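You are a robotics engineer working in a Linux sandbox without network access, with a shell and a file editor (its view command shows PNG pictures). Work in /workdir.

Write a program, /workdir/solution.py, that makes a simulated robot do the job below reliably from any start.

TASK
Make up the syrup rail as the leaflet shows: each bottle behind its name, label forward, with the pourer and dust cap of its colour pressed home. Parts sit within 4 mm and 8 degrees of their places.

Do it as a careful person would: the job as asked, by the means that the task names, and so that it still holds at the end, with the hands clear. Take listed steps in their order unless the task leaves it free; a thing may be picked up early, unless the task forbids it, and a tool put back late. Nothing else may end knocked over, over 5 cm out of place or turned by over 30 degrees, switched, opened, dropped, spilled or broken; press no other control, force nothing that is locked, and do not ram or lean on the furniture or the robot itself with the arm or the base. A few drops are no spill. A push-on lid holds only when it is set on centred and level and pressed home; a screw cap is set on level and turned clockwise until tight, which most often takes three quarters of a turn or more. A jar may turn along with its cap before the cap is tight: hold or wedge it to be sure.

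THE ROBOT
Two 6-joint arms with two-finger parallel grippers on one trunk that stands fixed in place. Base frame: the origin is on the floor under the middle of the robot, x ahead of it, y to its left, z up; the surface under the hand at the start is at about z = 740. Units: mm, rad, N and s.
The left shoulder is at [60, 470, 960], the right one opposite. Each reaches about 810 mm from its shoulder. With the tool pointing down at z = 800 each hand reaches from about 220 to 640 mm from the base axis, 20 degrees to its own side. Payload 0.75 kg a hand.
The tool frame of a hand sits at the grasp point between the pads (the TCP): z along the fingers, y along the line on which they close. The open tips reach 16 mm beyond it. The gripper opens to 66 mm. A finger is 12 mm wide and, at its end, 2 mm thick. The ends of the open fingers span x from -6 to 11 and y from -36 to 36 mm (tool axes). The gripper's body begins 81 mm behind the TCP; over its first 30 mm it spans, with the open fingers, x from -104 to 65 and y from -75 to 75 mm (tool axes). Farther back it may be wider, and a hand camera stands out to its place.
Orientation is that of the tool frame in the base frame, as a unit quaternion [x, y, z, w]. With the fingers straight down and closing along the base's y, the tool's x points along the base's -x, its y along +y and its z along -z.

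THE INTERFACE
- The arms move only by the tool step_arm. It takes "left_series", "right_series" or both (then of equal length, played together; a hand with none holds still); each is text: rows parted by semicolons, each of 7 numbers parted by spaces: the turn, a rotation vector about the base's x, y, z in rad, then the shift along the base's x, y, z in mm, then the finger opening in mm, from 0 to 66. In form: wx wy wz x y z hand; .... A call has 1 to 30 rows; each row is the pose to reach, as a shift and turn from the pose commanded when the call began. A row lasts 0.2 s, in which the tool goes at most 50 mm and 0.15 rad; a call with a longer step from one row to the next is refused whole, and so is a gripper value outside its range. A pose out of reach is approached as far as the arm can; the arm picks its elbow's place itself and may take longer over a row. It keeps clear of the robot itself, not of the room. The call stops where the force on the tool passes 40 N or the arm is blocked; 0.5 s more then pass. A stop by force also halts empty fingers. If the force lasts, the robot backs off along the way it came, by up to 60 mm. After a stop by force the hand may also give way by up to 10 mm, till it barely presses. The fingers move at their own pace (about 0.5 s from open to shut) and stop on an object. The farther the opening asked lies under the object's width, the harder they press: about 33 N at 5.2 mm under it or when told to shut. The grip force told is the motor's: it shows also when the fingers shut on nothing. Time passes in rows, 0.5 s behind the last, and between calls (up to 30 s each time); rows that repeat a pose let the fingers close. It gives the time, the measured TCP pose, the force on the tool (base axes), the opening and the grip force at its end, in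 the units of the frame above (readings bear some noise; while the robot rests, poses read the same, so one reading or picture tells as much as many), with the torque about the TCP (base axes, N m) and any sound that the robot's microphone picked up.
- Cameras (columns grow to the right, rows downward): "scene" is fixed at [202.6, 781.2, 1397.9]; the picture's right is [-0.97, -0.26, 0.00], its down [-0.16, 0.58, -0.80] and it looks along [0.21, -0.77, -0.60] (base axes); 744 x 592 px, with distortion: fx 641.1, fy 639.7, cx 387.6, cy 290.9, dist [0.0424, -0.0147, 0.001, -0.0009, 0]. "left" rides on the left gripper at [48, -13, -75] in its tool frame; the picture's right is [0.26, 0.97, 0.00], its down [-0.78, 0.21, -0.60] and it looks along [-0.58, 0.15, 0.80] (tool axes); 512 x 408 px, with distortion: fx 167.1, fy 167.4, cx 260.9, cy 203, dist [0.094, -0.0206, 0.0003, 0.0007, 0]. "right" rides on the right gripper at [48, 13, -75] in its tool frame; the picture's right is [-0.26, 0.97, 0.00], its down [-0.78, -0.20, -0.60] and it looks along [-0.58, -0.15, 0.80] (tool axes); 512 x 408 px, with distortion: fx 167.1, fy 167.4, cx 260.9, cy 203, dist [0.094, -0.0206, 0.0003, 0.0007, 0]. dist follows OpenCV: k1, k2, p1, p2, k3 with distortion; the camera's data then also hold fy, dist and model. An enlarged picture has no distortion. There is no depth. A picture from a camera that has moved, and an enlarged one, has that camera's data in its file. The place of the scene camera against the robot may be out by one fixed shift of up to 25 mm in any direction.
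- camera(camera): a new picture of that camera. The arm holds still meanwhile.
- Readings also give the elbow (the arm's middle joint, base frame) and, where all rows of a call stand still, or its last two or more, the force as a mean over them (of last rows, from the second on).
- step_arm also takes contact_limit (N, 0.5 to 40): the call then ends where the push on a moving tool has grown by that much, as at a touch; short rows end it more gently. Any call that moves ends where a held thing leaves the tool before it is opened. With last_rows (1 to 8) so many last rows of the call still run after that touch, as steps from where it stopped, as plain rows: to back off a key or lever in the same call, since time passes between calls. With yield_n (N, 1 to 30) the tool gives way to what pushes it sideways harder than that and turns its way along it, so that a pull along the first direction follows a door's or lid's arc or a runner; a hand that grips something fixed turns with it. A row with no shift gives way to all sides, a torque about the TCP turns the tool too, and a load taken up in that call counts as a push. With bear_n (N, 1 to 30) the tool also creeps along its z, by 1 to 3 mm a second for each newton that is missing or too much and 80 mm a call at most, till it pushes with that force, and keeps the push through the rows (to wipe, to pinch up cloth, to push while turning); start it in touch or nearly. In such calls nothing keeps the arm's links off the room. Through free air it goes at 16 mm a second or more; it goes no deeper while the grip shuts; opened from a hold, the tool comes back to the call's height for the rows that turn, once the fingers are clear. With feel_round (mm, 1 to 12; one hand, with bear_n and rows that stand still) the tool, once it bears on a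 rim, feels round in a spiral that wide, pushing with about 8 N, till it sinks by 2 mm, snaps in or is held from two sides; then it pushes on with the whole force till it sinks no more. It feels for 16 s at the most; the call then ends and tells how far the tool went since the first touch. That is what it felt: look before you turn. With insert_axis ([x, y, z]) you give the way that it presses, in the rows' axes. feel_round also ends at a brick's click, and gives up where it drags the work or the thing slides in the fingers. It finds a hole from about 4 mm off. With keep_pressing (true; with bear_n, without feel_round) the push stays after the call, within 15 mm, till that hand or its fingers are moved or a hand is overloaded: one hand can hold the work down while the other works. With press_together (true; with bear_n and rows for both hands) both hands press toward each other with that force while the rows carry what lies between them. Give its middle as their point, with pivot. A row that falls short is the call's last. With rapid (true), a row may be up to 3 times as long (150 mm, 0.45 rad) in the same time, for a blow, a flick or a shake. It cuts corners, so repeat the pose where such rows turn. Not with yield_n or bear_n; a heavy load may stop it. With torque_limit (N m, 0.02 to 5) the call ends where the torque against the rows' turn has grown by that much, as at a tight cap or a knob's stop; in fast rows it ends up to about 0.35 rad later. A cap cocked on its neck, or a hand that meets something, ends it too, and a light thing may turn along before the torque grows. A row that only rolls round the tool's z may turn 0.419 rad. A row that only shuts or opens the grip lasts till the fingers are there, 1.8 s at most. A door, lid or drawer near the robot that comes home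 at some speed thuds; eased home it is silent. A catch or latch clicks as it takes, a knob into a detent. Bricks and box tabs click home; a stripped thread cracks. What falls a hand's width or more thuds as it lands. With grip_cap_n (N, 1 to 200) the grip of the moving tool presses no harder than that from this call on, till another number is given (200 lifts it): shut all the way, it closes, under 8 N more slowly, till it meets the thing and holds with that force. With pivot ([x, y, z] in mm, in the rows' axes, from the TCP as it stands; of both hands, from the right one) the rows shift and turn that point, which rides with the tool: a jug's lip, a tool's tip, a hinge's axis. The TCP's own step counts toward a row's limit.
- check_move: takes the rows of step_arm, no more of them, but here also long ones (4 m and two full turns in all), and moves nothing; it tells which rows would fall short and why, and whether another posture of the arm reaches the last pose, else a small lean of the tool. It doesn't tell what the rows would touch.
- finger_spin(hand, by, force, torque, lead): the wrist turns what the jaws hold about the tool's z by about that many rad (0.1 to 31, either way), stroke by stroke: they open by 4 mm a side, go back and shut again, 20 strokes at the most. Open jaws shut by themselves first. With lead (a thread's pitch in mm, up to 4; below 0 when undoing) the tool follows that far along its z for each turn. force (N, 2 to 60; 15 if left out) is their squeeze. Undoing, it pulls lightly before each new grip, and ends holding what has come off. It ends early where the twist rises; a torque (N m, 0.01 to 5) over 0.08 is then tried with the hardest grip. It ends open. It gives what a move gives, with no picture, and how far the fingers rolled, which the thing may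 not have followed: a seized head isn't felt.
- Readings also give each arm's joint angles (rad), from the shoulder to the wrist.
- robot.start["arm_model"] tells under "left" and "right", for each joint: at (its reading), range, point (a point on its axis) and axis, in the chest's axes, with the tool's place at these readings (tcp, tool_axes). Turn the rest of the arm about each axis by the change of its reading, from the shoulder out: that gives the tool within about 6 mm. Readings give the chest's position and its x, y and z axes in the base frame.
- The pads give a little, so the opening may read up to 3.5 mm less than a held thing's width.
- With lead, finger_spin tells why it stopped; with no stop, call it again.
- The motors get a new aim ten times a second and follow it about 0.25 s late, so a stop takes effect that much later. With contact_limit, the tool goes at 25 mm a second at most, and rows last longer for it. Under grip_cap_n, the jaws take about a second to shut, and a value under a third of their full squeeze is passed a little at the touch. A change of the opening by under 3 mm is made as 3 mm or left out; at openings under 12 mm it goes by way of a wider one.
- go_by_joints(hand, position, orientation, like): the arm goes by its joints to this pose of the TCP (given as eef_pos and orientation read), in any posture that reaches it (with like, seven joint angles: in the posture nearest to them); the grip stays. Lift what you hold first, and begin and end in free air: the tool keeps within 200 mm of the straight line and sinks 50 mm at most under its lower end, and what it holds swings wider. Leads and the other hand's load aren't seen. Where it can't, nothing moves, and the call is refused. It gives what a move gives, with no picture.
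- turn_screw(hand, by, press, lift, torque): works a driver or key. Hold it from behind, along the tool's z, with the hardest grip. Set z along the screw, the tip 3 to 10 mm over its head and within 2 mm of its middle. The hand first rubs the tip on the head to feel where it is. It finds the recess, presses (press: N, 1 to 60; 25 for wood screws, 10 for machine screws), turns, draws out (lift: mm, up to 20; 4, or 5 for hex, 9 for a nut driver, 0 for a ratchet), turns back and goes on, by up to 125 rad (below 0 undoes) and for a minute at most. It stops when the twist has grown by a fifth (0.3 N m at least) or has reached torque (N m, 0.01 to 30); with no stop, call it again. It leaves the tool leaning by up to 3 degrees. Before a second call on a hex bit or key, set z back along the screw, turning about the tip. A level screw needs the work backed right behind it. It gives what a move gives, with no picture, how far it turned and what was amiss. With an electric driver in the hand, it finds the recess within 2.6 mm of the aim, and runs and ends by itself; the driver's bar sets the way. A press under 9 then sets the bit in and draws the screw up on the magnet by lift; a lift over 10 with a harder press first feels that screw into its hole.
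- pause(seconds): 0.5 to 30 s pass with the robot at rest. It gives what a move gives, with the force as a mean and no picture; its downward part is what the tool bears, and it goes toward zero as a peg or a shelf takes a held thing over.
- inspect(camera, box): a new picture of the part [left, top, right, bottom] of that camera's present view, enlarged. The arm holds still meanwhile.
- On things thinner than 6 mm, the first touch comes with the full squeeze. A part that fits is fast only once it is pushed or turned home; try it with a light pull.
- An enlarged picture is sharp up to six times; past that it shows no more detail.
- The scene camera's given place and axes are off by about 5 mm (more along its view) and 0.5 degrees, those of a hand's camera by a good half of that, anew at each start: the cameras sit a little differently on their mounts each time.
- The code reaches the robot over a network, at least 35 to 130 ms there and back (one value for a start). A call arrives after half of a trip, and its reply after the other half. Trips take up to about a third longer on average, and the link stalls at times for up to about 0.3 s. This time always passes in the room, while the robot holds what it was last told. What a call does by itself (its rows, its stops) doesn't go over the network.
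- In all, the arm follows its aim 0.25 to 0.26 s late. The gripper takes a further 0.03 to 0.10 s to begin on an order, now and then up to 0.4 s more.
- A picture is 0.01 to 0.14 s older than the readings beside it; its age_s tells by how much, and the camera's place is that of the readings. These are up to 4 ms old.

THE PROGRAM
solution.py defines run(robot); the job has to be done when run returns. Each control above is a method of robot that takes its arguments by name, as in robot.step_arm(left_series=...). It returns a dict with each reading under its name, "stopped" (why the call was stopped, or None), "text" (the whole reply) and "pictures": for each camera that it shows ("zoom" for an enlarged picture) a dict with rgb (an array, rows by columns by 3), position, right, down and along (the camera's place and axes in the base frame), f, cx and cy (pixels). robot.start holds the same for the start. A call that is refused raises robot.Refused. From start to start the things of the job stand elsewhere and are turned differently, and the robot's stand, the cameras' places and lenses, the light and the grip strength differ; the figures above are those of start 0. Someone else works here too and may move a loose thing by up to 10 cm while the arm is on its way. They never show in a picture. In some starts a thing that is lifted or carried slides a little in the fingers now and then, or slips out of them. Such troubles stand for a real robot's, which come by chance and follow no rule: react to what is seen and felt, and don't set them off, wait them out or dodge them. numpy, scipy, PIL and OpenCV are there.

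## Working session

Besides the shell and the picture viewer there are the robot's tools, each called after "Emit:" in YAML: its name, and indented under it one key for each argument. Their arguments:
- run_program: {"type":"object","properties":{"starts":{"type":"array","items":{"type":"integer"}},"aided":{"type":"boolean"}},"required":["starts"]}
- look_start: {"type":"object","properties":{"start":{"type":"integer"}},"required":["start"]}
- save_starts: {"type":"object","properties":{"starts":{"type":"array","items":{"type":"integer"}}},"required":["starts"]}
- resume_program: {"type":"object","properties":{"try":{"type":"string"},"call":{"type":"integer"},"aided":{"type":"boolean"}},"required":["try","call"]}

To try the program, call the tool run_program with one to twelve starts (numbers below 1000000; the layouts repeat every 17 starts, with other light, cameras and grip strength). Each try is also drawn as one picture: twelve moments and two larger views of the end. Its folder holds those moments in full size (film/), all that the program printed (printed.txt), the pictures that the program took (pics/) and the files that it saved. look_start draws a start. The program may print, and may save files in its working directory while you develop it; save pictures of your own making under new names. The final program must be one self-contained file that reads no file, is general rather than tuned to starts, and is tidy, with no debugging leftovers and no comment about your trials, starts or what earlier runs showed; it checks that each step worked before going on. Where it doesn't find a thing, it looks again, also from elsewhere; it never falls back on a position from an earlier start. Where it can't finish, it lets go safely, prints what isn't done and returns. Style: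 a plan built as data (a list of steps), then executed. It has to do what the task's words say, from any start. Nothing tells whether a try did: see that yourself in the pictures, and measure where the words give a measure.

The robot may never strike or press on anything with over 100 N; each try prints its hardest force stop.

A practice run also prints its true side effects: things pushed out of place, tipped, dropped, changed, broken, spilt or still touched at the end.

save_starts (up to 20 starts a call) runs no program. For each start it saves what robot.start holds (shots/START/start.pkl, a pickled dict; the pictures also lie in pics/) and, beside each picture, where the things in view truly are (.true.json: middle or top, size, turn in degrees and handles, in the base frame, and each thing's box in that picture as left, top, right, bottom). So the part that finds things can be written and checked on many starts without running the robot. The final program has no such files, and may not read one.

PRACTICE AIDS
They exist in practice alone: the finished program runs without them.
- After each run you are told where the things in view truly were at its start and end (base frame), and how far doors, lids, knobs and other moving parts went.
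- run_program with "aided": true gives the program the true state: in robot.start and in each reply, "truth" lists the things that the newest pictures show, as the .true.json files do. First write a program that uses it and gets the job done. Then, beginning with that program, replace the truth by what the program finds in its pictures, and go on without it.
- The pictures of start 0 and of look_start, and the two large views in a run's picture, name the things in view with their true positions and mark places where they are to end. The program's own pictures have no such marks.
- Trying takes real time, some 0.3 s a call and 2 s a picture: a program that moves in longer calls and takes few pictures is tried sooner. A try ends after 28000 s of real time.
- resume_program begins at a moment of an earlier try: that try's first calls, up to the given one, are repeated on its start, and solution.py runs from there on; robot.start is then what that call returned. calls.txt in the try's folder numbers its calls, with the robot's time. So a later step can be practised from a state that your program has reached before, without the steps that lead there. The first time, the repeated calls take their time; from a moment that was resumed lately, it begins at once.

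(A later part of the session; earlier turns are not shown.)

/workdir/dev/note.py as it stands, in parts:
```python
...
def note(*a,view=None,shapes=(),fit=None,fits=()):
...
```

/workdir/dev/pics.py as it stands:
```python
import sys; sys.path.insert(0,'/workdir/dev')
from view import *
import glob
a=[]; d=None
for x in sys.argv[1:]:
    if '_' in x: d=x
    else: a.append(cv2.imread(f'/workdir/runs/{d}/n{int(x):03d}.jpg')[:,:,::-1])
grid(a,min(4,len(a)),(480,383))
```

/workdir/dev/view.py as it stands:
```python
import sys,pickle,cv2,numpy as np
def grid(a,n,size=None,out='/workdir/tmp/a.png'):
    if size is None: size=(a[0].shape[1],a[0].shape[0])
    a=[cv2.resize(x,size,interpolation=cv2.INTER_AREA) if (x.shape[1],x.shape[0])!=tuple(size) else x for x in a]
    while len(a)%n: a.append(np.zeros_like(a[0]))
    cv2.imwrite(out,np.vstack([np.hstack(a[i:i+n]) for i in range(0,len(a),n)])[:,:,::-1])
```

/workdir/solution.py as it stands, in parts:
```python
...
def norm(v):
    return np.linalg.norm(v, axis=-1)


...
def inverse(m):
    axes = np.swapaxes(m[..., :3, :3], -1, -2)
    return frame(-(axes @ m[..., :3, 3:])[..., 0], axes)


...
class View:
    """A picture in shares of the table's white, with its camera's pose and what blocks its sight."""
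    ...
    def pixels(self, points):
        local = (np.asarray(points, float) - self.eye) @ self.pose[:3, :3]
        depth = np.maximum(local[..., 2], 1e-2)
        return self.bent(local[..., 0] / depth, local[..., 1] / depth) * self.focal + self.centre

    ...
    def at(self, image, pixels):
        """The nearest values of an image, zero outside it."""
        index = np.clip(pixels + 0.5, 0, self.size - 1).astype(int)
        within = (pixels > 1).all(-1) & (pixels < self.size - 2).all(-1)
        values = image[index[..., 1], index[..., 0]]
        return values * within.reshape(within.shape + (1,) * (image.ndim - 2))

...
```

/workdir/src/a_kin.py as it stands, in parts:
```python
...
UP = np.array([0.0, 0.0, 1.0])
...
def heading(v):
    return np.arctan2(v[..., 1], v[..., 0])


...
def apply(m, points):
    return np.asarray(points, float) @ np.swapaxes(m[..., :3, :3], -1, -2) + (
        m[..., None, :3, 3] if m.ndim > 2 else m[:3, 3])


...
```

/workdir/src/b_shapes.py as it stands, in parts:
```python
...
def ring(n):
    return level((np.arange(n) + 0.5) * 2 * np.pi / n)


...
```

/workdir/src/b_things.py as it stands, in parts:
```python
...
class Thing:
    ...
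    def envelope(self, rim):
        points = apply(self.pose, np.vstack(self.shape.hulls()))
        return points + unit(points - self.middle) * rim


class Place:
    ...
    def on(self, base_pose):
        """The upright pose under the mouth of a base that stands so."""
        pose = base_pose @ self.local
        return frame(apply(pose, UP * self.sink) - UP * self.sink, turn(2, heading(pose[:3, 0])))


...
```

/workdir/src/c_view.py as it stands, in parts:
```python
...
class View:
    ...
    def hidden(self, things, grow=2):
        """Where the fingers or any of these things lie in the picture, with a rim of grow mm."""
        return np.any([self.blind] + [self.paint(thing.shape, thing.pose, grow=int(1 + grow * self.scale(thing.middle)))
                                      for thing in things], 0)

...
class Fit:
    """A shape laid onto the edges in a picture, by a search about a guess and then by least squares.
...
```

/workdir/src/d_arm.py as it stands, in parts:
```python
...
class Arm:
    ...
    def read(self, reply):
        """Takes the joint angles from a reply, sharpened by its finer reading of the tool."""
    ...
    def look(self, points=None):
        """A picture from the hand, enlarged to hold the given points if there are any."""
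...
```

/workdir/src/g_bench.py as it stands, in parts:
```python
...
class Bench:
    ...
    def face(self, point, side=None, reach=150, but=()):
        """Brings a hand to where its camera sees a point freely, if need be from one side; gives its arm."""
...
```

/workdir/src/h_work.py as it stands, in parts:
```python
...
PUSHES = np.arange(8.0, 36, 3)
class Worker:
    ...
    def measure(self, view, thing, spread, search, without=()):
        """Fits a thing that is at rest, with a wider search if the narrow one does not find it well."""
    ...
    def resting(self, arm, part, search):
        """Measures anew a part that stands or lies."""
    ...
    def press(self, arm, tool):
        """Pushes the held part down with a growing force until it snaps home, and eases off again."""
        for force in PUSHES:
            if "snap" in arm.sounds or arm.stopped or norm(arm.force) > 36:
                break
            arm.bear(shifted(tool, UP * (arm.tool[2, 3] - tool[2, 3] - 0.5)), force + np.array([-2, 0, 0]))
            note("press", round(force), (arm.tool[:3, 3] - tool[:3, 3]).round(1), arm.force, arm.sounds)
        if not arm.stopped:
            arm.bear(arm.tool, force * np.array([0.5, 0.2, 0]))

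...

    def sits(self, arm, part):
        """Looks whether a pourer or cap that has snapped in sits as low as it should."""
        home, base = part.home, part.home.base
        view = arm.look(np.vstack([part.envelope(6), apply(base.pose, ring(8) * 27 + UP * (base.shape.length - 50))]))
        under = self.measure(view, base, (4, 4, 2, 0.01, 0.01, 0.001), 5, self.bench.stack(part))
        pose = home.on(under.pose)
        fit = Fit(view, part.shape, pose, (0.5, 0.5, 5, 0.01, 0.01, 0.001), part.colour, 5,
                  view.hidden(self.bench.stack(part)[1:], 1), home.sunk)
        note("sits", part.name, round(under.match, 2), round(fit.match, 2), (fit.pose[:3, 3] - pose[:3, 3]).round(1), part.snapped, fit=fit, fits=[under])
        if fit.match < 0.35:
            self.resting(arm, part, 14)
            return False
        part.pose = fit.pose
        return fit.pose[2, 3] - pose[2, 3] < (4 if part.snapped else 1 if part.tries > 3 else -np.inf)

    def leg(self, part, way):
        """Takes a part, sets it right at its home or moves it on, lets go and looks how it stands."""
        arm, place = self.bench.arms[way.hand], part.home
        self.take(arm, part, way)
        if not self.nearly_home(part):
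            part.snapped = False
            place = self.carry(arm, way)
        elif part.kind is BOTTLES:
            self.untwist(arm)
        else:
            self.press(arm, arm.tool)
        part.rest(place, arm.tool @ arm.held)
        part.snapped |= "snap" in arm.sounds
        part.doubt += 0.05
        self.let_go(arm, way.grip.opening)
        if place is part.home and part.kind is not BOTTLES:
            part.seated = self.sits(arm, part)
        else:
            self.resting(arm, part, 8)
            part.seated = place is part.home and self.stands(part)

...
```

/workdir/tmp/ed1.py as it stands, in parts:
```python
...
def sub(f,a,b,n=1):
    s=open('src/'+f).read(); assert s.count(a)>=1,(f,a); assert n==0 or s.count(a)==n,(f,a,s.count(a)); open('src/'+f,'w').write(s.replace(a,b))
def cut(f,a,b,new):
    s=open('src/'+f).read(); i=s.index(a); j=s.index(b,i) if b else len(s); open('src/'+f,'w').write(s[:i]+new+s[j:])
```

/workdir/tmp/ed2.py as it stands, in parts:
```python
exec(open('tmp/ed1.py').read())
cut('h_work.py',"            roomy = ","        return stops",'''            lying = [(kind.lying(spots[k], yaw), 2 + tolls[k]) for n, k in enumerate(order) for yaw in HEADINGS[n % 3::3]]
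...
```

```bash
cd /workdir; cat src/e_plan.py src/f_find.py; cat final.sh build.sh; cat dev/verdict.py dev/note.py
```

```text
# ---------------------------------------------------------------- planning

BODY = ((-822, -900, -14), (178, 900, 946))
FINGER_BALLS = [(x, y, z, r) for xs, y, z, r in (((-1, 6), 1, 14.5, 1.5), ((-3, 6), 3, 6, 3), ((-5.5, 6.5), 6, -4, 5),
                                                ((-8, 7), 11, -18, 8), ((-12, 10), 15, -35, 11),
                                                ((-17, 14), 18, -55, 13)) for x in xs]
BODY_BALLS = [(x, y, -88, 23) for x in (-20, 10) for y in (-58, -29, 0, 29, 58)] + [
    (35, 0, -108, 22), (-12, 0, -125, 42), (-55, 0, -120, 28), (-92, 0, -117, 36), (0, 0, -165, 42), (0, 0, -200, 42)]


def hand_balls(hand, opening):
    """Balls that fill the hand, as rows of x, y, z and radius in the tool's frame."""
    finger = np.array(FINGER_BALLS) + [0, opening / 2, 0, 0]
    return np.vstack([finger, finger * [1, -1, 1, 1], BODY_BALLS, (50, 14 * SIDE[hand], -89, 20)])


def part_balls(shape, pose):
    balls = []
    for low, high, radius in shape.rods:
        size = min(radius, (high - low) / 2, 10)
        heights = np.linspace(low + size, high - size, int((high - low) / 22) + 2)
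        for centre in ring(8 if radius > size else 1) * (radius - size):
            balls += [np.r_[apply(pose, centre + UP * z), size + 1] for z in heights]
    return np.array(balls)


class Space:
    """What one arm has to keep clear of: the table, the robot, things, and zones given by two corners."""

    def __init__(self, hand, things, zones):
        self.hand = hand
        self.boxes = [(inverse(thing.pose @ frame(thing.shape.middle)), thing.shape.size / 2)
                      for thing in things if not isinstance(thing, Part)]
        self.boxes += [(frame(-np.add(low, high) / 2), np.subtract(high, low) / 2) for low, high in [BODY] + zones]
        rods = [np.r_[apply(thing.pose, UP * (low + high) / 2), thing.pose[:3, 2], radius, (high - low) / 2]
                for thing in things if isinstance(thing, Part) for low, high, radius in thing.shape.rods]
        rods += [np.r_[SHOULDER[h], UP, 100, 70] for h in HANDS]
        rods.append(np.r_[150, 560 * SIDE[hand], 1250, UP, 230, 230])
        self.rods = np.array(rods)

    def distance(self, points):
        """From points to the nearest thing other than the table."""
        flat = points.reshape(-1, 3)
        middle = (flat.min(0) + flat.max(0)) / 2
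        rods = self.rods[(np.abs(self.rods[:, :3] - middle) - (flat.max(0) - middle)).max(1)
                         < norm(self.rods[:, 6:]) + 90]
        along = flat @ rods[:, 3:6].T - (rods[:, :3] * rods[:, 3:6]).sum(1)
        square = (flat ** 2).sum(1)[:, None] - 2 * flat @ rods[:, :3].T + (rods[:, :3] ** 2).sum(1)
        out, beyond = np.sqrt(np.maximum(square - along ** 2, 0)) - rods[:, 6], np.abs(along) - rods[:, 7]
        nearest = np.where((out > 0) & (beyond > 0), np.hypot(out, beyond), np.maximum(out, beyond)).min(1, initial=90)
        for pose, half in self.boxes:
            if norm(np.maximum(np.abs(apply(pose, middle)) - half, 0)) > norm(flat.max(0) - middle) + 90:
                continue
            beyond = np.abs(apply(pose, flat)) - half
            nearest = np.minimum(nearest, norm(np.maximum(beyond, 0)) + np.minimum(beyond.max(1), 0))
        return nearest.reshape(points.shape[:-1])

    def room(self, q, balls):
        """The least clearance in each posture; the fingertips may come close to what lies under them."""
        tool, points, _ = chain(self.hand, q)
        elbow, wrist = points[:, 2:3], points[:, 3:4]
        centres = np.concatenate([apply(tool, balls[:, :3]), wrist + (elbow - wrist) * np.c_[[0.2, 0.4, 0.6]]], 1)
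        radii = np.r_[balls[:, 3], [42] * 3]
        centres[..., 2] += np.where(radii < 4, 8, 0)
        return (np.minimum(self.distance(centres), centres[..., 2] - TABLE) - radii).min(1)

    def route(self, start, goal, balls, upright=None):
        """A short list of postures from start to goal; upright is a tool direction to keep up."""
        hand = self.hand
        ends = forward(hand, np.array([start, goal]))
        poses = forward(hand, start + np.c_[[0, 0.2, 0.4, 0.6, 0.8, 1]] * (goal - start))
        if upright is not None:
            for pose in poses:
                pose[:3, :3] = swing(pose[:3, :3] @ upright, UP) @ pose[:3, :3]
        inward = -level(heading(poses[:, :3, 3] - SHOULDER[hand]))
        ahead = np.array([-1.0, 0, 0])
        nodes = solve(hand, np.vstack([shifted(poses, UP * up + away) for up in (0, 35, 80, 130, 190)
                                       for away in (0, inward * 60, inward * 140, inward * -70, ahead * 90)]))
        nodes = nodes[usable(nodes)]
        end_room = self.room(np.array([start, goal]), balls)
        for margin in (20, 9):
            def clear(q):
                tools = forward(hand, q)
                needed = end_room - 1.5 + 0.15 * norm(tools[:, None, :3, 3] - ends[:, :3, 3])
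                fine = self.room(q, balls) > np.minimum(needed.min(1), margin)
                return fine if upright is None else fine & (tools[:, 2, :3] @ upright > np.cos(0.2))

            path = shortest(hand, np.vstack([start, goal, nodes[clear(nodes)]]), clear)
            if path is not None:
                return path
        raise Trouble("no clear way was found")


def shortest(hand, nodes, clear):
    """The cheapest way from the first node to the second, checking only the edges that it needs."""
    places = forward(hand, nodes)[:, :3, 3]
    lengths = norm(places[:, None] - places) + 90 * np.abs(nodes[:, None] - nodes).max(2)
    costs, checked = lengths + 40, set()
    for _ in range(2500):
        total, before = dijkstra(costs, indices=1, return_predecessors=True)
        if total[0] > 1e5:
            break
        path = [0]
        while path[-1] != 1:
            path.append(before[path[-1]])
        for i, j in zip(path, path[1:]):
            if (i, j) not in checked:
                shares = np.linspace(0, 1, int(lengths[i, j] / 14) + 3)[1:-1, None]
                if not clear(nodes[i] + shares * (nodes[j] - nodes[i])).all():
                    costs[i, j] = costs[j, i] = 1e6
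                    break
                checked.add((i, j))
        else:
            return nodes[path[1:]]
    return None


SPINS = 24
SPUN = frame(0 * UP, turn(2, np.arange(SPINS) * 2 * np.pi / SPINS))
STANDOFF, LIFT, LEG_COST = 60.0, 20.0, 4.0


def backed(tool, by):
    return tool @ frame(-UP * by)


def hold_costs(space, tools, opening, sink):
    """How awkward it is to come to each tool pose with open fingers and to lift there; inf where it can't be done."""
    stages = np.array([tools, backed(tools, STANDOFF / 2), backed(tools, STANDOFF), shifted(tools, UP * (sink + LIFT))])
    q = solve(space.hand, stages)
    with np.errstate(invalid="ignore"):
        fine = usable(q, 0.03).all(0) & (np.abs(q - q[0]).max((0, -1)) < 0.8) & (tools[..., 2, 2] < 0.1)
    costs = np.full(fine.shape, np.inf)
    if fine.any():
        q = q[:, fine]
        room = space.room(q.reshape(-1, 6), hand_balls(space.hand, opening)).reshape(4, -1).min(0)
        ends = np.maximum(1 - np.minimum(q - JOINT_LOW, JOINT_HIGH - q) / 0.3, 0) ** 2
        strain = 1.5 * ends.sum(2).max(0) + 3 * np.maximum(1 - q[0, :, 2], 0) + 0.15 * np.abs(q[0][:, [3, 5]]).sum(1)
        costs[fine] = np.where(room > 3, strain + np.maximum(18 - room, 0) ** 2 / 45, np.inf)
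    return costs


def placing(pose, held, tool, keyed):
    """The tool pose nearest to tool that brings a held part to pose; keyed, in its turn about its axis too."""
    axes = swing(tool[:3, :3] @ held[:3, 2], pose[:3, 2]) @ tool[:3, :3]
    if keyed:
        axes = pose[:3, :3] @ held[:3, :3].T
    return frame(pose[:3, 3] - axes @ held[:3, 3], axes)


class Itinerary:
    """The cheapest way of a part to its home: in one hold, or set down on the way and taken anew.

    stops: pairs of a place where it may be set down and what that costs.
    """

    def __init__(self, part, spaces, stops):
        self.part, self.spaces = part, spaces
        self.places = [Place(part.pose, sink=part.place.sink), part.home] + [place for place, _ in stops]
        tolls = np.array([np.inf, np.inf] + [toll for _, toll in stops])
        self.grips = part.kind.grips + part.kind.fallen * (not part.upright)
        self.holds = list(itertools.product(spaces, self.grips))
        self.costs = np.stack([self.costs_at(place) for place in self.places], 1)
        costs = self.costs if part.kind is BOTTLES else self.costs.min(2, keepdims=True)
        steps = np.arange(costs.shape[2])
        costs = costs[:, :, (steps[:, None] + steps) % len(steps)]
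        extras = LEG_COST + np.array([grip.cost for _, grip in self.holds])[:, None]
        self.onward = np.full((len(self.places), len(steps)), np.inf)
        for _ in range(4):
            self.onward[1, 0] = 0.0
            carried = extras + (costs + self.onward[:, None]).min((1, 3))
            self.onward = tolls[:, None] + (costs + carried[:, None, :, None]).min((0, 2))
        self.onward[1, 0] = 0.0
        totals = self.costs[:, 0] + carried
        hold, spin = np.unravel_index(totals.argmin(), totals.shape)
        self.cost, (self.hand, self.grip) = totals[hold, spin], self.holds[hold]
        self.held = inverse(SPUN[spin] @ self.grip.tool)

    def costs_at(self, place):
        grips = self.grips
        tools = place.pose @ SPUN @ np.array([grip.tool for grip in grips])[:, None]
        openings = np.array([grip.opening for grip in grips])
        costs = np.zeros((len(self.spaces), len(grips), SPINS))
        for (k, space), opening in itertools.product(enumerate(self.spaces.values()), set(openings)):
            costs[k, openings == opening] = hold_costs(space, tools[openings == opening], opening, place.sink)
        return costs.reshape(-1, SPINS)

    def next_stop(self, held, failed):
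        """The best place for the part as it now lies in the hand, and its pose there; None if there is none."""
        best = (np.inf, None)
        for place, onward in sorted(zip(self.places, self.onward), key=lambda entry: entry[1].min()):
            if onward.min() < best[0] and place not in failed:
                poses = place.pose @ SPUN
                totals = onward + hold_costs(self.spaces[self.hand], poses @ inverse(held), self.grip.opening, place.sink)
                if totals.min() < best[0]:
                    best = (totals.min(), (place, poses[totals.argmin()]))
        return best[1]

# ---------------------------------------------------------------- finding things

CELL, TABLE_DEPTH = 4.0, 580.0
FIELD = np.stack(np.meshgrid(np.arange(180, 860, CELL), np.arange(-760, 760, CELL), [0.0], indexing="ij"), -1)[:, :, 0]


def on_field(image, points):
    index = np.clip((points[..., :2] - FIELD[0, 0, :2]) / CELL + 0.5, 0, np.array(image.shape) - 1).astype(int)
    return image[index[..., 0], index[..., 1]]


def from_above(views, heights, measure, without=(), top=None):
    """A measure of the colour all over the field at some heights: its mean over the views, 0 where unseen.

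    With top, only what is seen against the white table counts.
    """
    points = FIELD + UP * (TABLE + np.reshape(heights, (-1, 1, 1, 1)))
    total, count = 0.0, 0.3
    for view in views:
        pixels = view.pixels(points)
        shown = view.at(~view.hidden(without), pixels)
        if top is not None:
            behind = view.eye + (points - view.eye) * (view.eye[2] - TABLE) / np.maximum(view.eye[2] - points[..., 2:], 1)
            shown &= (on_field(top, behind) > 0) & (top > 0)
        total, count = total + shown * view.at(measure(view.rgb), pixels), count + shown
    return np.float32(total / count)


def blurred(image, width):
    return cv2.GaussianBlur(image, (0, 0), width / CELL)


def peaks(image, least, spacing):
    """The field's points where an image is highest, best first."""
    image, found = image.copy(), []
    while image.max() > least and len(found) < 16:
        found.append(FIELD[np.unravel_index(image.argmax(), image.shape)] + UP * TABLE)
        image[norm(FIELD[..., :2] - found[-1][:2]) < spacing] = least
    return found


def flat(pose, height):
    """The same pose set level at a height."""
    return frame(np.r_[pose[:2, 3], height], turn(2, heading(pose[:3, 0])))


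def bar_guesses(image, size):
    """Likely poses of a bar that lies across the table and is high in the image, the likeliest first."""
    (length, width), guesses = np.array(size[:2]) / 2, []
    span = np.arange(-62, 63) * CELL
    window = np.stack(np.meshgrid(span, span, [0.0], indexing="ij"), -1)[:, :, 0]
    for yaw in np.radians(np.arange(-132, -47, 3)):
        x, y, _ = np.moveaxis(window @ turn(2, yaw), -1, 0)
        within, beyond, beside = np.abs(x) < length, np.abs(np.abs(x) - length - 20) < 14, np.abs(y) < width
        areas = (within & beside, within & (np.abs(y - width - 18) < 12), within & (np.abs(y + width + 22) < 12), beyond & beside)
        bar, back, front, ends = (cv2.filter2D(image, -1, np.float32(a / a.sum()), borderType=cv2.BORDER_CONSTANT) for a in areas)
        score = 2.2 * bar - 1.5 * np.maximum(back, front) - 0.7 * ends
        i = np.unravel_index(score.argmax(), score.shape)
        guesses.append((score[i], frame(FIELD[i] + UP * TABLE, turn(2, yaw))))
    guesses.sort(key=lambda guess: -guess[0])
    return [pose for k, (_, pose) in enumerate(guesses)
            if all(norm(pose[:3, 3] - other[:3, 3]) > 30 for _, other in guesses[:k])][:3]


def find_holder(views, shape, without, least):
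    """The pose of the rail or the block, or None."""
    height = shape.size[2]
    for guess in bar_guesses(from_above(views, height, darkness, without)[0], shape.size):
        guess = shifted(guess, UP * height)
        near = sorted((view for view in views if view.at(~view.blind, view.pixels(guess[:3, 3]))),
                      key=lambda view: norm(view.eye - guess[:3, 3]))[:4]
        fits = []
        for view in near:
            blind = view.hidden(without)
            fit = Fit(view, shape, guess, (30, 0.1), search=35, blind=blind)
            fits += [fit] + [Fit(view, shape, fit.pose @ frame(hole), (10, 0.05), search=8, blind=blind) for hole in shape.holes[[1, 3]]]
        fits = [fit for fit in fits if fit.match > least and fit.seen > 0.45]
        if fits:
            return flat(max(fits, key=lambda fit: fit.match * fit.seen ** 0.3).pose, TABLE + height)
    return None


def find_top(views, rail):
    """How far each point of the field lies inside the edge of the white table on which the rail stands."""
    white = cv2.erode(np.uint8(from_above(views, 0, darkness)[0] < -0.4), np.ones((5, 5), np.uint8))
    _, labels = cv2.connectedComponents(white)
    around = (np.abs(apply(inverse(rail), FIELD))[..., :2] < RAIL.size[:2] / 2 + 150).all(-1)
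    cells = np.argwhere(np.isin(labels, labels[around & (white > 0)]))[:, ::-1]
    back = cells[:, 1].min() + TABLE_DEPTH / CELL
    top = np.zeros_like(white)
    corners = [[cells[:, 0].min(), back], [cells[:, 0].max(), back]]
    cv2.fillConvexPoly(top, cv2.convexHull(np.int32(np.r_[cells, corners])), 1)
    return cv2.distanceTransform(top, cv2.DIST_L2, 3) * CELL


def find_leaflet(views, rail):
    """The pose of the leaflet: the leaning plane behind the rail on which all views show the same print."""
    prints = []
    for view in views:
        grey, shown = view.rgb.mean(2), np.float32(~view.blind)
        paper = cv2.GaussianBlur(grey * shown, (0, 0), 6) / (cv2.GaussianBlur(shown, (0, 0), 6) + 1e-3)
        prints.append(np.clip(cv2.GaussianBlur(grey - paper, (0, 0), 1), -0.15, 0.15) * shown)

    def agreement(foot, yaw, reach, step):
        pose = frame(foot, turn(2, yaw)) @ LEAFLET.lean
        across = np.arange(-reach, reach + 1, step)
        points = apply(pose, np.stack(np.meshgrid(across, [0.0], np.arange(15, 295, 9), indexing="ij"), -1)[:, 0])
        values = np.array([view.at(image, view.pixels(points)) for view, image in zip(views, prints)])
        columns = np.cbrt((values.sum(0) ** 2 - (values ** 2).sum(0)).sum(1))
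        width = int(LEAFLET.size[0] / step)
        sums = np.convolve(columns, np.hanning(width + 2)[1:-1] ** 0.2, "valid") * step
        return sums.max(), apply(pose, [across[sums.argmax()] + (width - 1) * step / 2, 0, 0]), yaw

    best = max((agreement([rail[0, 3] + behind, 0, TABLE], yaw, 450, 12) for behind in range(40, 280, 12)
                for yaw in np.radians(np.arange(-110, -69, 4))), key=lambda entry: entry[0])
    _, foot, yaw = max((agreement(best[1] + [behind, 0, 0], best[2] + yaw, 270, 4) for behind in range(-8, 9, 4)
                        for yaw in np.radians(np.arange(-3, 4))), key=lambda entry: entry[0])
    return frame(foot, turn(2, yaw)) @ LEAFLET.lean


def bottle_guesses(views, without, top):
    return peaks(blurred(from_above(views, (15, 45, 75), darkness, without, top).mean(0), 14), 0.3, 48)


def agreed(fits):
    """The place on which fits from several views agree."""
    weights = [np.linalg.inv(np.linalg.inv(fit.weight)[:3, :3] + 4 * np.eye(3)) for fit in fits]
    return np.linalg.solve(sum(weights), sum(w @ fit.pose[:3, 3] for w, fit in zip(weights, fits)))


def read_label(fits, colour):
    """How much of a label of this colour shows on a fitted bottle, its heading and the doubt of that."""
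    angles, evidence = np.radians(np.arange(360)), np.zeros(360)
    for fit in fits:
        view, normals = fit.view, level(angles) @ swing(UP, fit.pose[:3, 2]).T
        points = fit.pose[:3, 3] + 25 * normals + np.multiply.outer([42, 45, 58, 75, 79], fit.pose[:3, 2])[:, None]
        across = view.eye - fit.pose[:3, 3]
        across -= fit.pose[:3, 2] * (across @ fit.pose[:3, 2])
        facing = (unit(across - 25 * normals) * normals).sum(1)
        pixels = view.pixels(points)
        shown = view.at(fit.open, pixels)
        share = (tinted(view.at(view.rgb, pixels), colour) & shown).sum(0) / np.maximum(shown.sum(0), 1)
        evidence += np.clip(facing - 0.25, 0, 1) * (shown.sum(0) > 1) * (2 * share - 1) * view.scale(points[2, 0])
    scores = (np.abs(wrap(angles[:, None] - angles)) < LABEL_SPAN) @ evidence
    scale = np.abs(evidence).max() + 1e-6
    best = angles[scores.argmax()]
    misses = wrap(angles[scores >= scores.max() - 0.8 * scale] - best)
    return np.maximum(evidence, 0).sum() / scale, best + (misses.max() + misses.min()) / 2, np.ptp(misses) / 2 + 0.01


def recognise(view, part, places, blind, loose=False):
    """The score, place and pose of the best of some ways in which a part may rest in the middle of a view.

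    The score lies above zero where the part is recognised.
    """
    look, size = GLASS if part.kind is BOTTLES else TINT, part.shape.length / 12
    shows = np.uint8((darkness(view.rgb) > 0 if look == GLASS else tinted(view.rgb, part.colour)) & ~blind)
    if look == GLASS:
        shows = cv2.morphologyEx(cv2.morphologyEx(shows, cv2.MORPH_CLOSE, np.ones((3, 3))), cv2.MORPH_OPEN, np.ones((11, 11)))
    count, labels, stats, centres = cv2.connectedComponentsWithStats(shows)
    if count < 2:
        return -1.0, None, None
    label = 1 + (stats[1:, 4] / (1 + (norm(centres[1:] - view.size / 2) / 100) ** 2)).argmax()
    shows, tries = labels == label, []

    def overlap(pose):
        model = view.paint(part.shape, pose, look) & ~blind
        return (model & shows).sum() / (model | shows).sum()

    for place in places:
        pose = place.pose
        for _ in range(3):
            model = np.argwhere(view.paint(part.shape, pose, look) & ~blind)
            if len(model):
                a, b = view.ground([model.mean(0)[::-1], centres[label]], apply(pose, part.shape.middle)[2])
                pose = shifted(pose, b - a)
        if place.base is None or norm(pose[:3, 3] - place.pose[:3, 3]) < 15:
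            tries.append((overlap(pose), place, pose))
    spread = (9, 9, 9, 0.25, 0.25, 0.25) if loose else (size + 2.5, size + 2.5, 2.5, 0.03, 0.03, 0.15)
    fits = [(Fit(view, part.shape, pose, spread, part.colour, size, blind, place.sunk), place)
            for _, place, pose in sorted(tries, key=lambda entry: -entry[0])[:48 if loose else 8]]
    fits.sort(key=lambda entry: -overlap(entry[0].pose) * entry[0].match)
    fits = [(fit.polished(), place) for fit, place in fits[:3]]
    results = [(min(overlap(fit.pose), 0.9) * fit.match - part.kind.likeness, place, fit.pose) for fit, place in fits]
    return max(results, key=lambda result: result[0], default=(-1.0, None, None))
#!/bin/bash
cd /workdir; cat src/[a-z]_*.py | grep -vE '^\s*note\(|#dev$' > solution.py; python3 -c "import solution"; grep -nE 'note|#dev' solution.py; wc -l solution.py
#!/bin/bash
cd /workdir; cat src/[a-z]_*.py "$@" > solution.py; python3 -c "import solution"
import sys,glob,pickle,re,os,numpy as np
N=dict(green='mint',yellow='honey',red='berry',purple='violet',blue='orgeat')
for d in sorted(glob.glob(f'/workdir/runs/{sys.argv[1]}_start*'),key=lambda d:int(d.split('start')[1])):
    out=[d.split('/')[-1]]
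    if os.path.exists(d+'/keep.pkl'):
        T=pickle.load(open(d+'/keep.pkl','rb'))[0]
        if T:
            r=T['bottle rail']; a=np.radians(r['yaw']); e=np.array([np.cos(a),np.sin(a),0]); ys=[]; bad=[]
            for k,(c,n) in enumerate(N.items()):
                p=np.array(r['centre'])+e*74*(k-2)
                for name,z in((n+' bottle',820),(c+' pourer',904),(c+' dust cap',926)):
                    m=np.linalg.norm(np.array(T[name]['centre'])-[p[0],p[1],z])
                    if m>2.5: bad.append(f'{name}:{m:.0f}')
                ys.append(round((T[n+' bottle']['yaw']-r['yaw']+180)%360-180))
            out+=['yaw',ys,'BAD' if bad else 'ok',*bad[:3]]
    L=open(d+'/log.txt').read()
    ent=[float(x) for x in re.findall(r' enter \[ *\S+ +\S+ +(\S+) *\]',L)]
    out+=['snaps',len(re.findall("REPLY.*snap",L)),'legs',L.count(' LEG '),'enterfail',sum(x>-3.5 for x in ent),'slid',L.count('SLID'),'gone',L.count(' gone '),'trouble',L.count('TROUBLE'),re.findall(r'(\d+) END real (\d+)',L)]
    print(*out)

import pickle, time as _time, os, traceback
np.set_printoptions(suppress=True,linewidth=190,precision=1)
class D: H=[]; t=0; n=0; T={}; log=None; keep=[]; moves=[]; replies=[]; survey=None; t0=_time.time()
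def note(*a,view=None,shapes=(),fit=None,fits=()):
    tag=''
    if fit is not None: view=fit.view; fits=[fit,*fits]
    if view is not None:
        D.n+=1; tag=f'#{D.n}'; im=np.clip(view.rgb*215,0,255).astype(np.uint8)
        bl=~fits[0].open if fits else view.blind; edge=cv2.morphologyEx(np.uint8(bl),cv2.MORPH_GRADIENT,np.ones((2,2),np.uint8))>0; raw=im.copy(); im[edge]=(255,0,255)
        for s in shapes:
            for p in view.trace(*s)[1]:
                if np.abs(p).max()<5000: cv2.circle(im,tuple((p*8).astype(int)),5,(0,200,255),-1,cv2.LINE_AA,3)
        for f in fits:
            if hasattr(f,'last'):
                _,px,n,lk,m,t=f.last
                for p,mm,tt in zip(px,m,t): cv2.circle(im,tuple((p*8).astype(int)),6,(0,255,0) if tt>.25 and abs(mm)<f.slack else (255,0,0),-1,cv2.LINE_AA,3)
        im=np.ascontiguousarray(im[::-1,::-1])
        for c,w in(((0,0,0),3),((255,255,0),1)): cv2.putText(im,tag+' '+' '.join(map(str,a))[:48],(4,16),0,.55,c,w)
        cv2.imwrite(f'n{D.n:03d}.jpg',im[:,:,::-1],[1,85])
        D.keep.append(dict(n=D.n,a=[str(x) for x in a],jpg=cv2.imencode('.jpg',raw,[1,96])[1],view={k:v for k,v in view.__dict__.items() if k not in('rgb','blind','stacks')},blind=np.packbits(bl),
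            fits=[dict(shape=[k for k in('BOTTLE','POURER','CAP','RAIL','BLOCK') if globals()[k] is f.shape][0],guess=f.guess,pose=f.pose,sunk=f.sunk,prior=f.prior) for f in fits]))
    print(f'{D.t:.0f}',*a,tag,file=D.log,flush=True)
_follow=Arm.follow; _send=Arm.send
def send(self,commands,**o):
    r=_send(self,commands,**o); self.cmds=np.array(commands); return r
def follow(self,path,pace=32.0,free=True,ease=False,**o):
    a=self.reading.copy(); aim=self.aim.copy(); P=np.vstack([a,np.asarray(path)-self.offsets])
    _follow(self,path,pace,free,ease,**o)
    D.moves.append(dict(t=D.t,hand=self.hand,start=a,aim0=aim,prev=P[-2],goal=P[-1],cmd=self.cmds[-2],rest=self.cmds[-1],aim=self.aim.copy(),got=self.reading.copy(),load=self.load,free=free,pace=pace,part=self.part and self.part.name,force=self.force))
Arm.follow=follow; Arm.send=send
_start=Bench.start
def start(self):
    _start(self)
    D.survey=dict(rail=self.rail.pose,leaflet=self.leaflet.pose,offsets={h:a.offsets for h,a in self.arms.items()},mounts={h:a.mount for h,a in self.arms.items()},
      views=[dict({k:x for k,x in v.__dict__.items() if k not in('rgb','blind','stacks')},jpg=cv2.imencode('.jpg',np.clip(v.rgb*215,0,255).astype(np.uint8),[1,97])[1],blind=np.packbits(v.blind)) for v in self.views])
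    note('leaflet',self.leaflet.pose[:2,3].round(),np.degrees(heading(self.leaflet.pose[:3,0])).round(),'rail',self.rail.pose[:2,3].round())
Bench.start=start
_enter=Worker.enter
def enter(self,arm,place,tool):
    if D.T and place.base is not None:
        arm.look(); p=D.T.get(arm.part.name); b=D.T.get({'rail':'bottle rail'}.get(place.base.name,place.base.name))
        if p and b:
            c=np.array(b['centre'],float)
            if place.base is self.bench.rail: c=c+level(np.radians(b['yaw']))*place.local[0,3]
            note('TRUE',(np.array(p['centre'])-c)[:2].round(1),'arm',(apply(arm.tool,arm.held[:3,3])-apply(tool,arm.held[:3,3]))[:2].round(1))
    return _enter(self,arm,place,tool)
Worker.enter=enter
_run=run; _print=print
KNOWN=('time','left_','right_','chest','truth','stopped','text','pictures','stops so far')
def run(robot):
    D.log=open('log.txt','w')
    class R:
        def __getattr__(s,n):
            f=getattr(robot,n)
            if n in('start','Refused'): return f
            def g(**k):
                r=f(**k); D.t=r.get('time',D.t); D.replies.append((n,{a:b for a,b in r.items() if a not in('pictures','truth','text')}))
                for x in r.get('truth') or []:
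                    o=D.T.get(x['name']); D.T[x['name']]=x
                    if o is None or o['centre']!=x['centre'] or o.get('yaw')!=x.get('yaw'): D.H.append((D.t,x['name'],x['centre'],x.get('yaw')))
                extra=r.get('heard') or ''
                if extra or r.get('stopped'): note('REPLY',(r['stopped'] or '')[:90],extra)
                return r
            return g
    try: _run(R())
    except Exception: note(traceback.format_exc()); print(traceback.format_exc()[-600:])
    R().camera(camera='scene'); note('END real',round(_time.time()-D.t0),'cpu',round(_time.process_time()))
    pickle.dump((D.T,D.keep,D.moves,D.replies,{a:b for a,b in robot.start.items() if a!='pictures'},D.survey,D.H),open('keep.pkl','wb'))
```

```bash
cd /workdir; cat tmp/ed1.py; cat > tmp/e2.py <<'EOF'
exec(open('tmp/ed1.py').read())
cut('src/h_work.py','    def sits(self, arm, part):','    def leg(self, part, way):','''    def rise(self, arm, part):
        """Measures by how much a pourer or cap stands above its seat; inf where it is not seen on it."""
        home, base, stack = part.home, part.home.base, self.bench.stack(part)
        shoulder = apply(base.pose, ring(8) * 27 + UP * (base.shape.length - 50))
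        view = arm.look(np.vstack([part.envelope(6), shoulder]))
        under = self.measure(view, base, (4, 4, 2, 0.01, 0.01, 0.001), 5, stack)
        pose = home.on(under.pose)
        fit = Fit(view, part.shape, pose, (0.5, 0.5, 5, 0.01, 0.01, 0.001), part.colour, 5,
                  view.hidden(stack[1:], 1), home.sunk)
        note("sits", part.name, round(under.match, 2), round(fit.match, 2), (fit.pose[:3, 3] - pose[:3, 3]).round(1), part.snapped, fit=fit, fits=[under])
        if fit.match < 0.35:
            return np.inf
        part.pose = fit.pose
        return fit.pose[2, 3] - pose[2, 3]

    def sits(self, arm, part):
        """Looks, from in front if need be, whether a pourer or cap that has snapped in sits as low as it should."""
        bench, rise = self.bench, self.rise(arm, part)
        limit = 4 if part.snapped else 1 if part.tries > 3 else -np.inf
        if part.snapped and rise > limit:
            front = heading(part.home.pose[:3, 0]) + 0.6 * np.sign(part.pose[1, 3])
            arm = bench.face(part.middle, front, 130, [part.home.base] + bench.stack(part)) or arm
            rise = self.rise(arm, part)
        if np.isinf(rise):
            self.resting(arm, part, 14)
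        return rise < limit

''')
sub('src/h_work.py','''        for force in PUSHES:
''','''        for force in PUSHES[:-2] if arm.part.snapped else PUSHES:
''')
EOF
python3 tmp/e2.py; grep -n "def rise" -A32 src/h_work.py | head -50; dev/lg 028_start21 -B3 -A3 "gone"
```

```text
import re
def sub(f,a,b,n=1):
    s=open('src/'+f).read(); assert s.count(a)>=1,(f,a); assert n==0 or s.count(a)==n,(f,a,s.count(a)); open('src/'+f,'w').write(s.replace(a,b))
def cut(f,a,b,new):
    s=open('src/'+f).read(); i=s.index(a); j=s.index(b,i) if b else len(s); open('src/'+f,'w').write(s[:i]+new+s[j:])
879 again redP 0.14 #84
1002 identify redP -1.0 2 #85
1043 LEG yellowP left 0.75 4.7 
1056 goneP block #86
1056 TROUBLE this is not where it was:P block 
1072 LEG yellowP right 0.75 4.7 
1085 rest yellowP 0.85 1.0 [0.1 17.4 -1.5] #87Traceback (most recent call last):
  File "/workdir/tmp/e2.py", line 2, in <module>
    cut('src/h_work.py','    def sits(self, arm, part):','    def leg(self, part, way):','''    def rise(self, arm, part):
    ~~~^^^^^^^^^^^^^^^^^^^^^^^^^^^^^^^^^^^^^^^^^^^^^^^^^^^^^^^^^^^^^^^^^^^^^^^^^^^^^^^^^^^^^^^^^^^^^^^^^^^^^^^^^^^^^^^^^^^
            """Measures by how much a pourer or cap stands above its seat; inf where it is not seen on it."""
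            ^^^^^^^^^^^^^^^^^^^^^^^^^^^^^^^^^^^^^^^^^^^^^^^^^^^^^^^^^^^^^^^^^^^^^^^^^^^^^^^^^^^^^^^^^^^^^^^^^
    ...<24 lines>...
    
    
    ''')
    ^^^^
  File "<string>", line 5, in cut
FileNotFoundError: [Errno 2] No such file or directory: 'src/src/h_work.py'
```

```bash
cd /workdir; sed -i "s#'src/h_work.py'#'h_work.py'#" tmp/e2.py; python3 tmp/e2.py; grep -n "def rise" -A32 src/h_work.py | head -50; python3 dev/pics.py 028_start21 86 87
```

```text
297:    def rise(self, arm, part):
298-        """Measures by how much a pourer or cap stands above its seat; inf where it is not seen on it."""
299-        home, base, stack = part.home, part.home.base, self.bench.stack(part)
300-        shoulder = apply(base.pose, ring(8) * 27 + UP * (base.shape.length - 50))
301-        view = arm.look(np.vstack([part.envelope(6), shoulder]))
302-        under = self.measure(view, base, (4, 4, 2, 0.01, 0.01, 0.001), 5, stack)
303-        pose = home.on(under.pose)
304-        fit = Fit(view, part.shape, pose, (0.5, 0.5, 5, 0.01, 0.01, 0.001), part.colour, 5,
305-                  view.hidden(stack[1:], 1), home.sunk)
306-        note("sits", part.name, round(under.match, 2), round(fit.match, 2), (fit.pose[:3, 3] - pose[:3, 3]).round(1), part.snapped, fit=fit, fits=[under])
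307-        if fit.match < 0.35:
308-            return np.inf
309-        part.pose = fit.pose
310-        return fit.pose[2, 3] - pose[2, 3]
311-
312-    def sits(self, arm, part):
313-        """Looks, from in front if need be, whether a pourer or cap that has snapped in sits as low as it should."""
314-        bench, rise = self.bench, self.rise(arm, part)
315-        limit = 4 if part.snapped else 1 if part.tries > 3 else -np.inf
316-        if part.snapped and rise > limit:
317-            front = heading(part.home.pose[:3, 0]) + 0.6 * np.sign(part.pose[1, 3])
318-            arm = bench.face(part.middle, front, 130, [part.home.base] + bench.stack(part)) or arm
319-            rise = self.rise(arm, part)
320-        if np.isinf(rise):
321-            self.resting(arm, part, 14)
322-        return rise < limit
323-
324-    def leg(self, part, way):
325-        """Takes a part, sets it right at its home or moves it on, lets go and looks how it stands."""
326-        arm, place = self.bench.arms[way.hand], part.home
327-        self.take(arm, part, way)
328-        if not self.nearly_home(part):
329-            part.snapped = False
```

View /workdir/tmp/a.png

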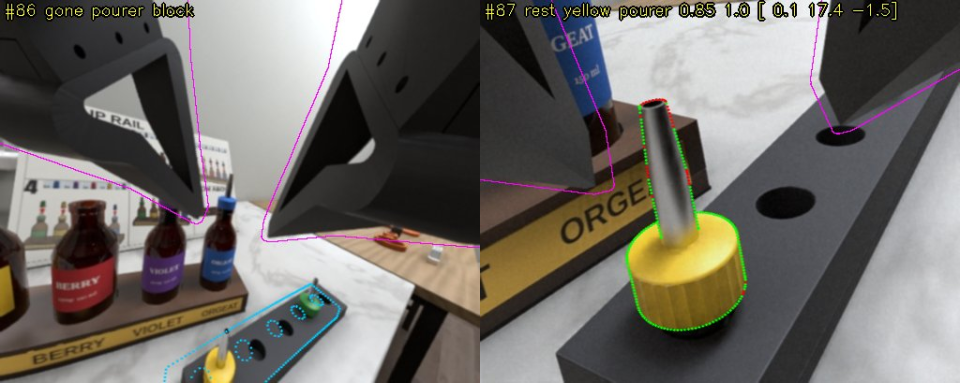

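```bash
cd /workdir; ./build.sh dev/note.py; cat > tmp/plates.py <<'EOF'
import sys,glob,pickle,numpy as np,cv2
sys.path.insert(0,'/workdir')
from solution import *
best={}
for d in sorted(glob.glob('/workdir/runs/0*_start*')):
    s=int(d.split('start')[1])
    import os
    if os.path.exists(d+'/keep.pkl'): best.setdefault(s%17,[]).append(d)
rows=[]
for L in range(17):
    done=False
    for d in best.get(L,[])[::-1]:
        try: K=pickle.load(open(d+'/keep.pkl','rb')); S=K[5]; S['views']
        except Exception as e: continue
        cands=[]
        for v in S['views']:
            V=View.__new__(View); V.__dict__.update({k:x for k,x in v.items() if k not in('jpg','blind')})
            im=cv2.imdecode(v['jpg'],1)[:,:,::-1]; bl=np.unpackbits(v['blind'])[:im.shape[0]*im.shape[1]].reshape(im.shape[:2])>0
            P=np.stack(np.meshgrid(np.linspace(-190,190,570),[-38.3],np.linspace(0,-32,48),indexing='ij'),-1)[:,0].transpose(1,0,2)
            W=apply(S['rail'],P); px=V.pixels(W); ok=V.at(~bl,px)
            loc=apply(inverse(S['rail']),V.eye); 
            sc=ok*np.clip(-(loc[1]+38)/norm(W-V.eye),0,1)/norm(W-V.eye)
            cands.append((sc,cv2.remap(np.ascontiguousarray(im),np.float32(px),None,cv2.INTER_LINEAR)))
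        sc=np.array([c[0].min(0) for c in cands]); k=cv2.blur(np.float32(sc),(41,1)).argmax(0)
        out=np.stack([cands[k[i]][1][:,i] for i in range(570)],1); out=np.ascontiguousarray(out)
        cv2.putText(out,str(L),(2,14),0,.5,(255,255,255),1); rows.append(out); done=True; break
    if not done: print('none',L)
if len(rows)%2: rows.append(rows[0]*0)
n=len(rows)//2
cv2.imwrite('tmp/a.png',np.hstack([np.vstack(rows[:n]),np.vstack(rows[n:])])[:,:,::-1])
EOF
python3 tmp/plates.py
```

```text
(no output)
```

View /workdir/tmp/a.png

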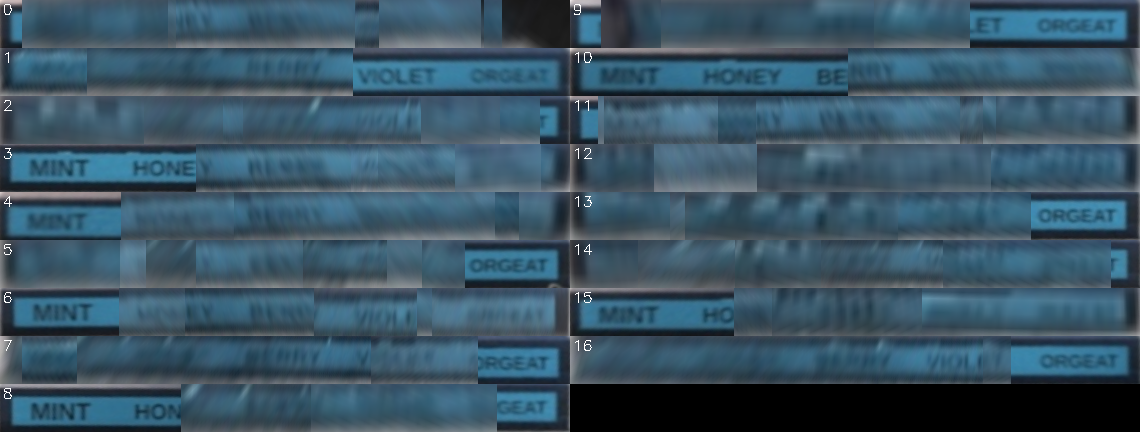

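```bash
cd /workdir; cat > tmp/plates.py <<'EOF'
import sys,glob,pickle,numpy as np,cv2,os
sys.path.insert(0,'/workdir')
from solution import *
best={}
for d in sorted(glob.glob('/workdir/runs/0*_start*')):
    s=int(d.split('start')[1])
    if os.path.exists(d+'/keep.pkl'): best.setdefault(s%17,[]).append(d)
rows=[]
for L in range(17):
    done=False
    for d in best.get(L,[])[::-1]:
        try: K=pickle.load(open(d+'/keep.pkl','rb')); S=K[5]; S['views']
        except Exception as e: continue
        cands=[]
        for v in [dict(k['view'],jpg=k['jpg'],blind=k['blind']) for k in K[1]]:
            V=View.__new__(View); V.__dict__.update({k:x for k,x in v.items() if k not in('jpg','blind')})
            im=cv2.imdecode(v['jpg'],1); bl=np.unpackbits(v['blind'])[:im.shape[0]*im.shape[1]].reshape(im.shape[:2])>0
            P=np.stack(np.meshgrid(np.linspace(-190,190,570),[-38.3],np.linspace(0,-32,48),indexing='ij'),-1)[:,0].transpose(1,0,2)
            W=apply(S['rail'],P); px=V.pixels(W); ok=V.at(~bl,px)
            r=cv2.remap(np.ascontiguousarray(im),np.float32(px),None,cv2.INTER_LINEAR)
            loc=apply(inverse(S['rail']),V.eye)
            res=np.minimum(norm(np.gradient(px,axis=0)),norm(np.gradient(px,axis=1)))
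            brass=cv2.blur(np.float32(r[12:36,:,0].astype(int)-r[12:36,:,2]>35),(31,1)).mean(0)
            sc=(ok*np.minimum(res,1.5)*(loc[1]<-50))[10:38].min(0)*(brass>.5)
            cands.append((sc,r))
        sc=np.array([c[0] for c in cands]); sc=sc[:,8:-7].reshape(len(sc),5,111).mean(2); k=sc.argmax(0)
        out=np.hstack([cands[k[i]][1][:,8+111*i:119+111*i] for i in range(5)]); out=np.ascontiguousarray(out)
        cv2.putText(out,str(L),(2,14),0,.5,(255,255,255),1); rows.append(out); done=True; break
    if not done: print('none',L)
if len(rows)%2: rows.append(rows[0]*0)
n=len(rows)//2
cv2.imwrite('tmp/a.png',np.hstack([np.vstack(rows[:n]),np.vstack(rows[n:])])[:,:,::-1])
EOF
python3 tmp/plates.py
```

```text
(no output)
```

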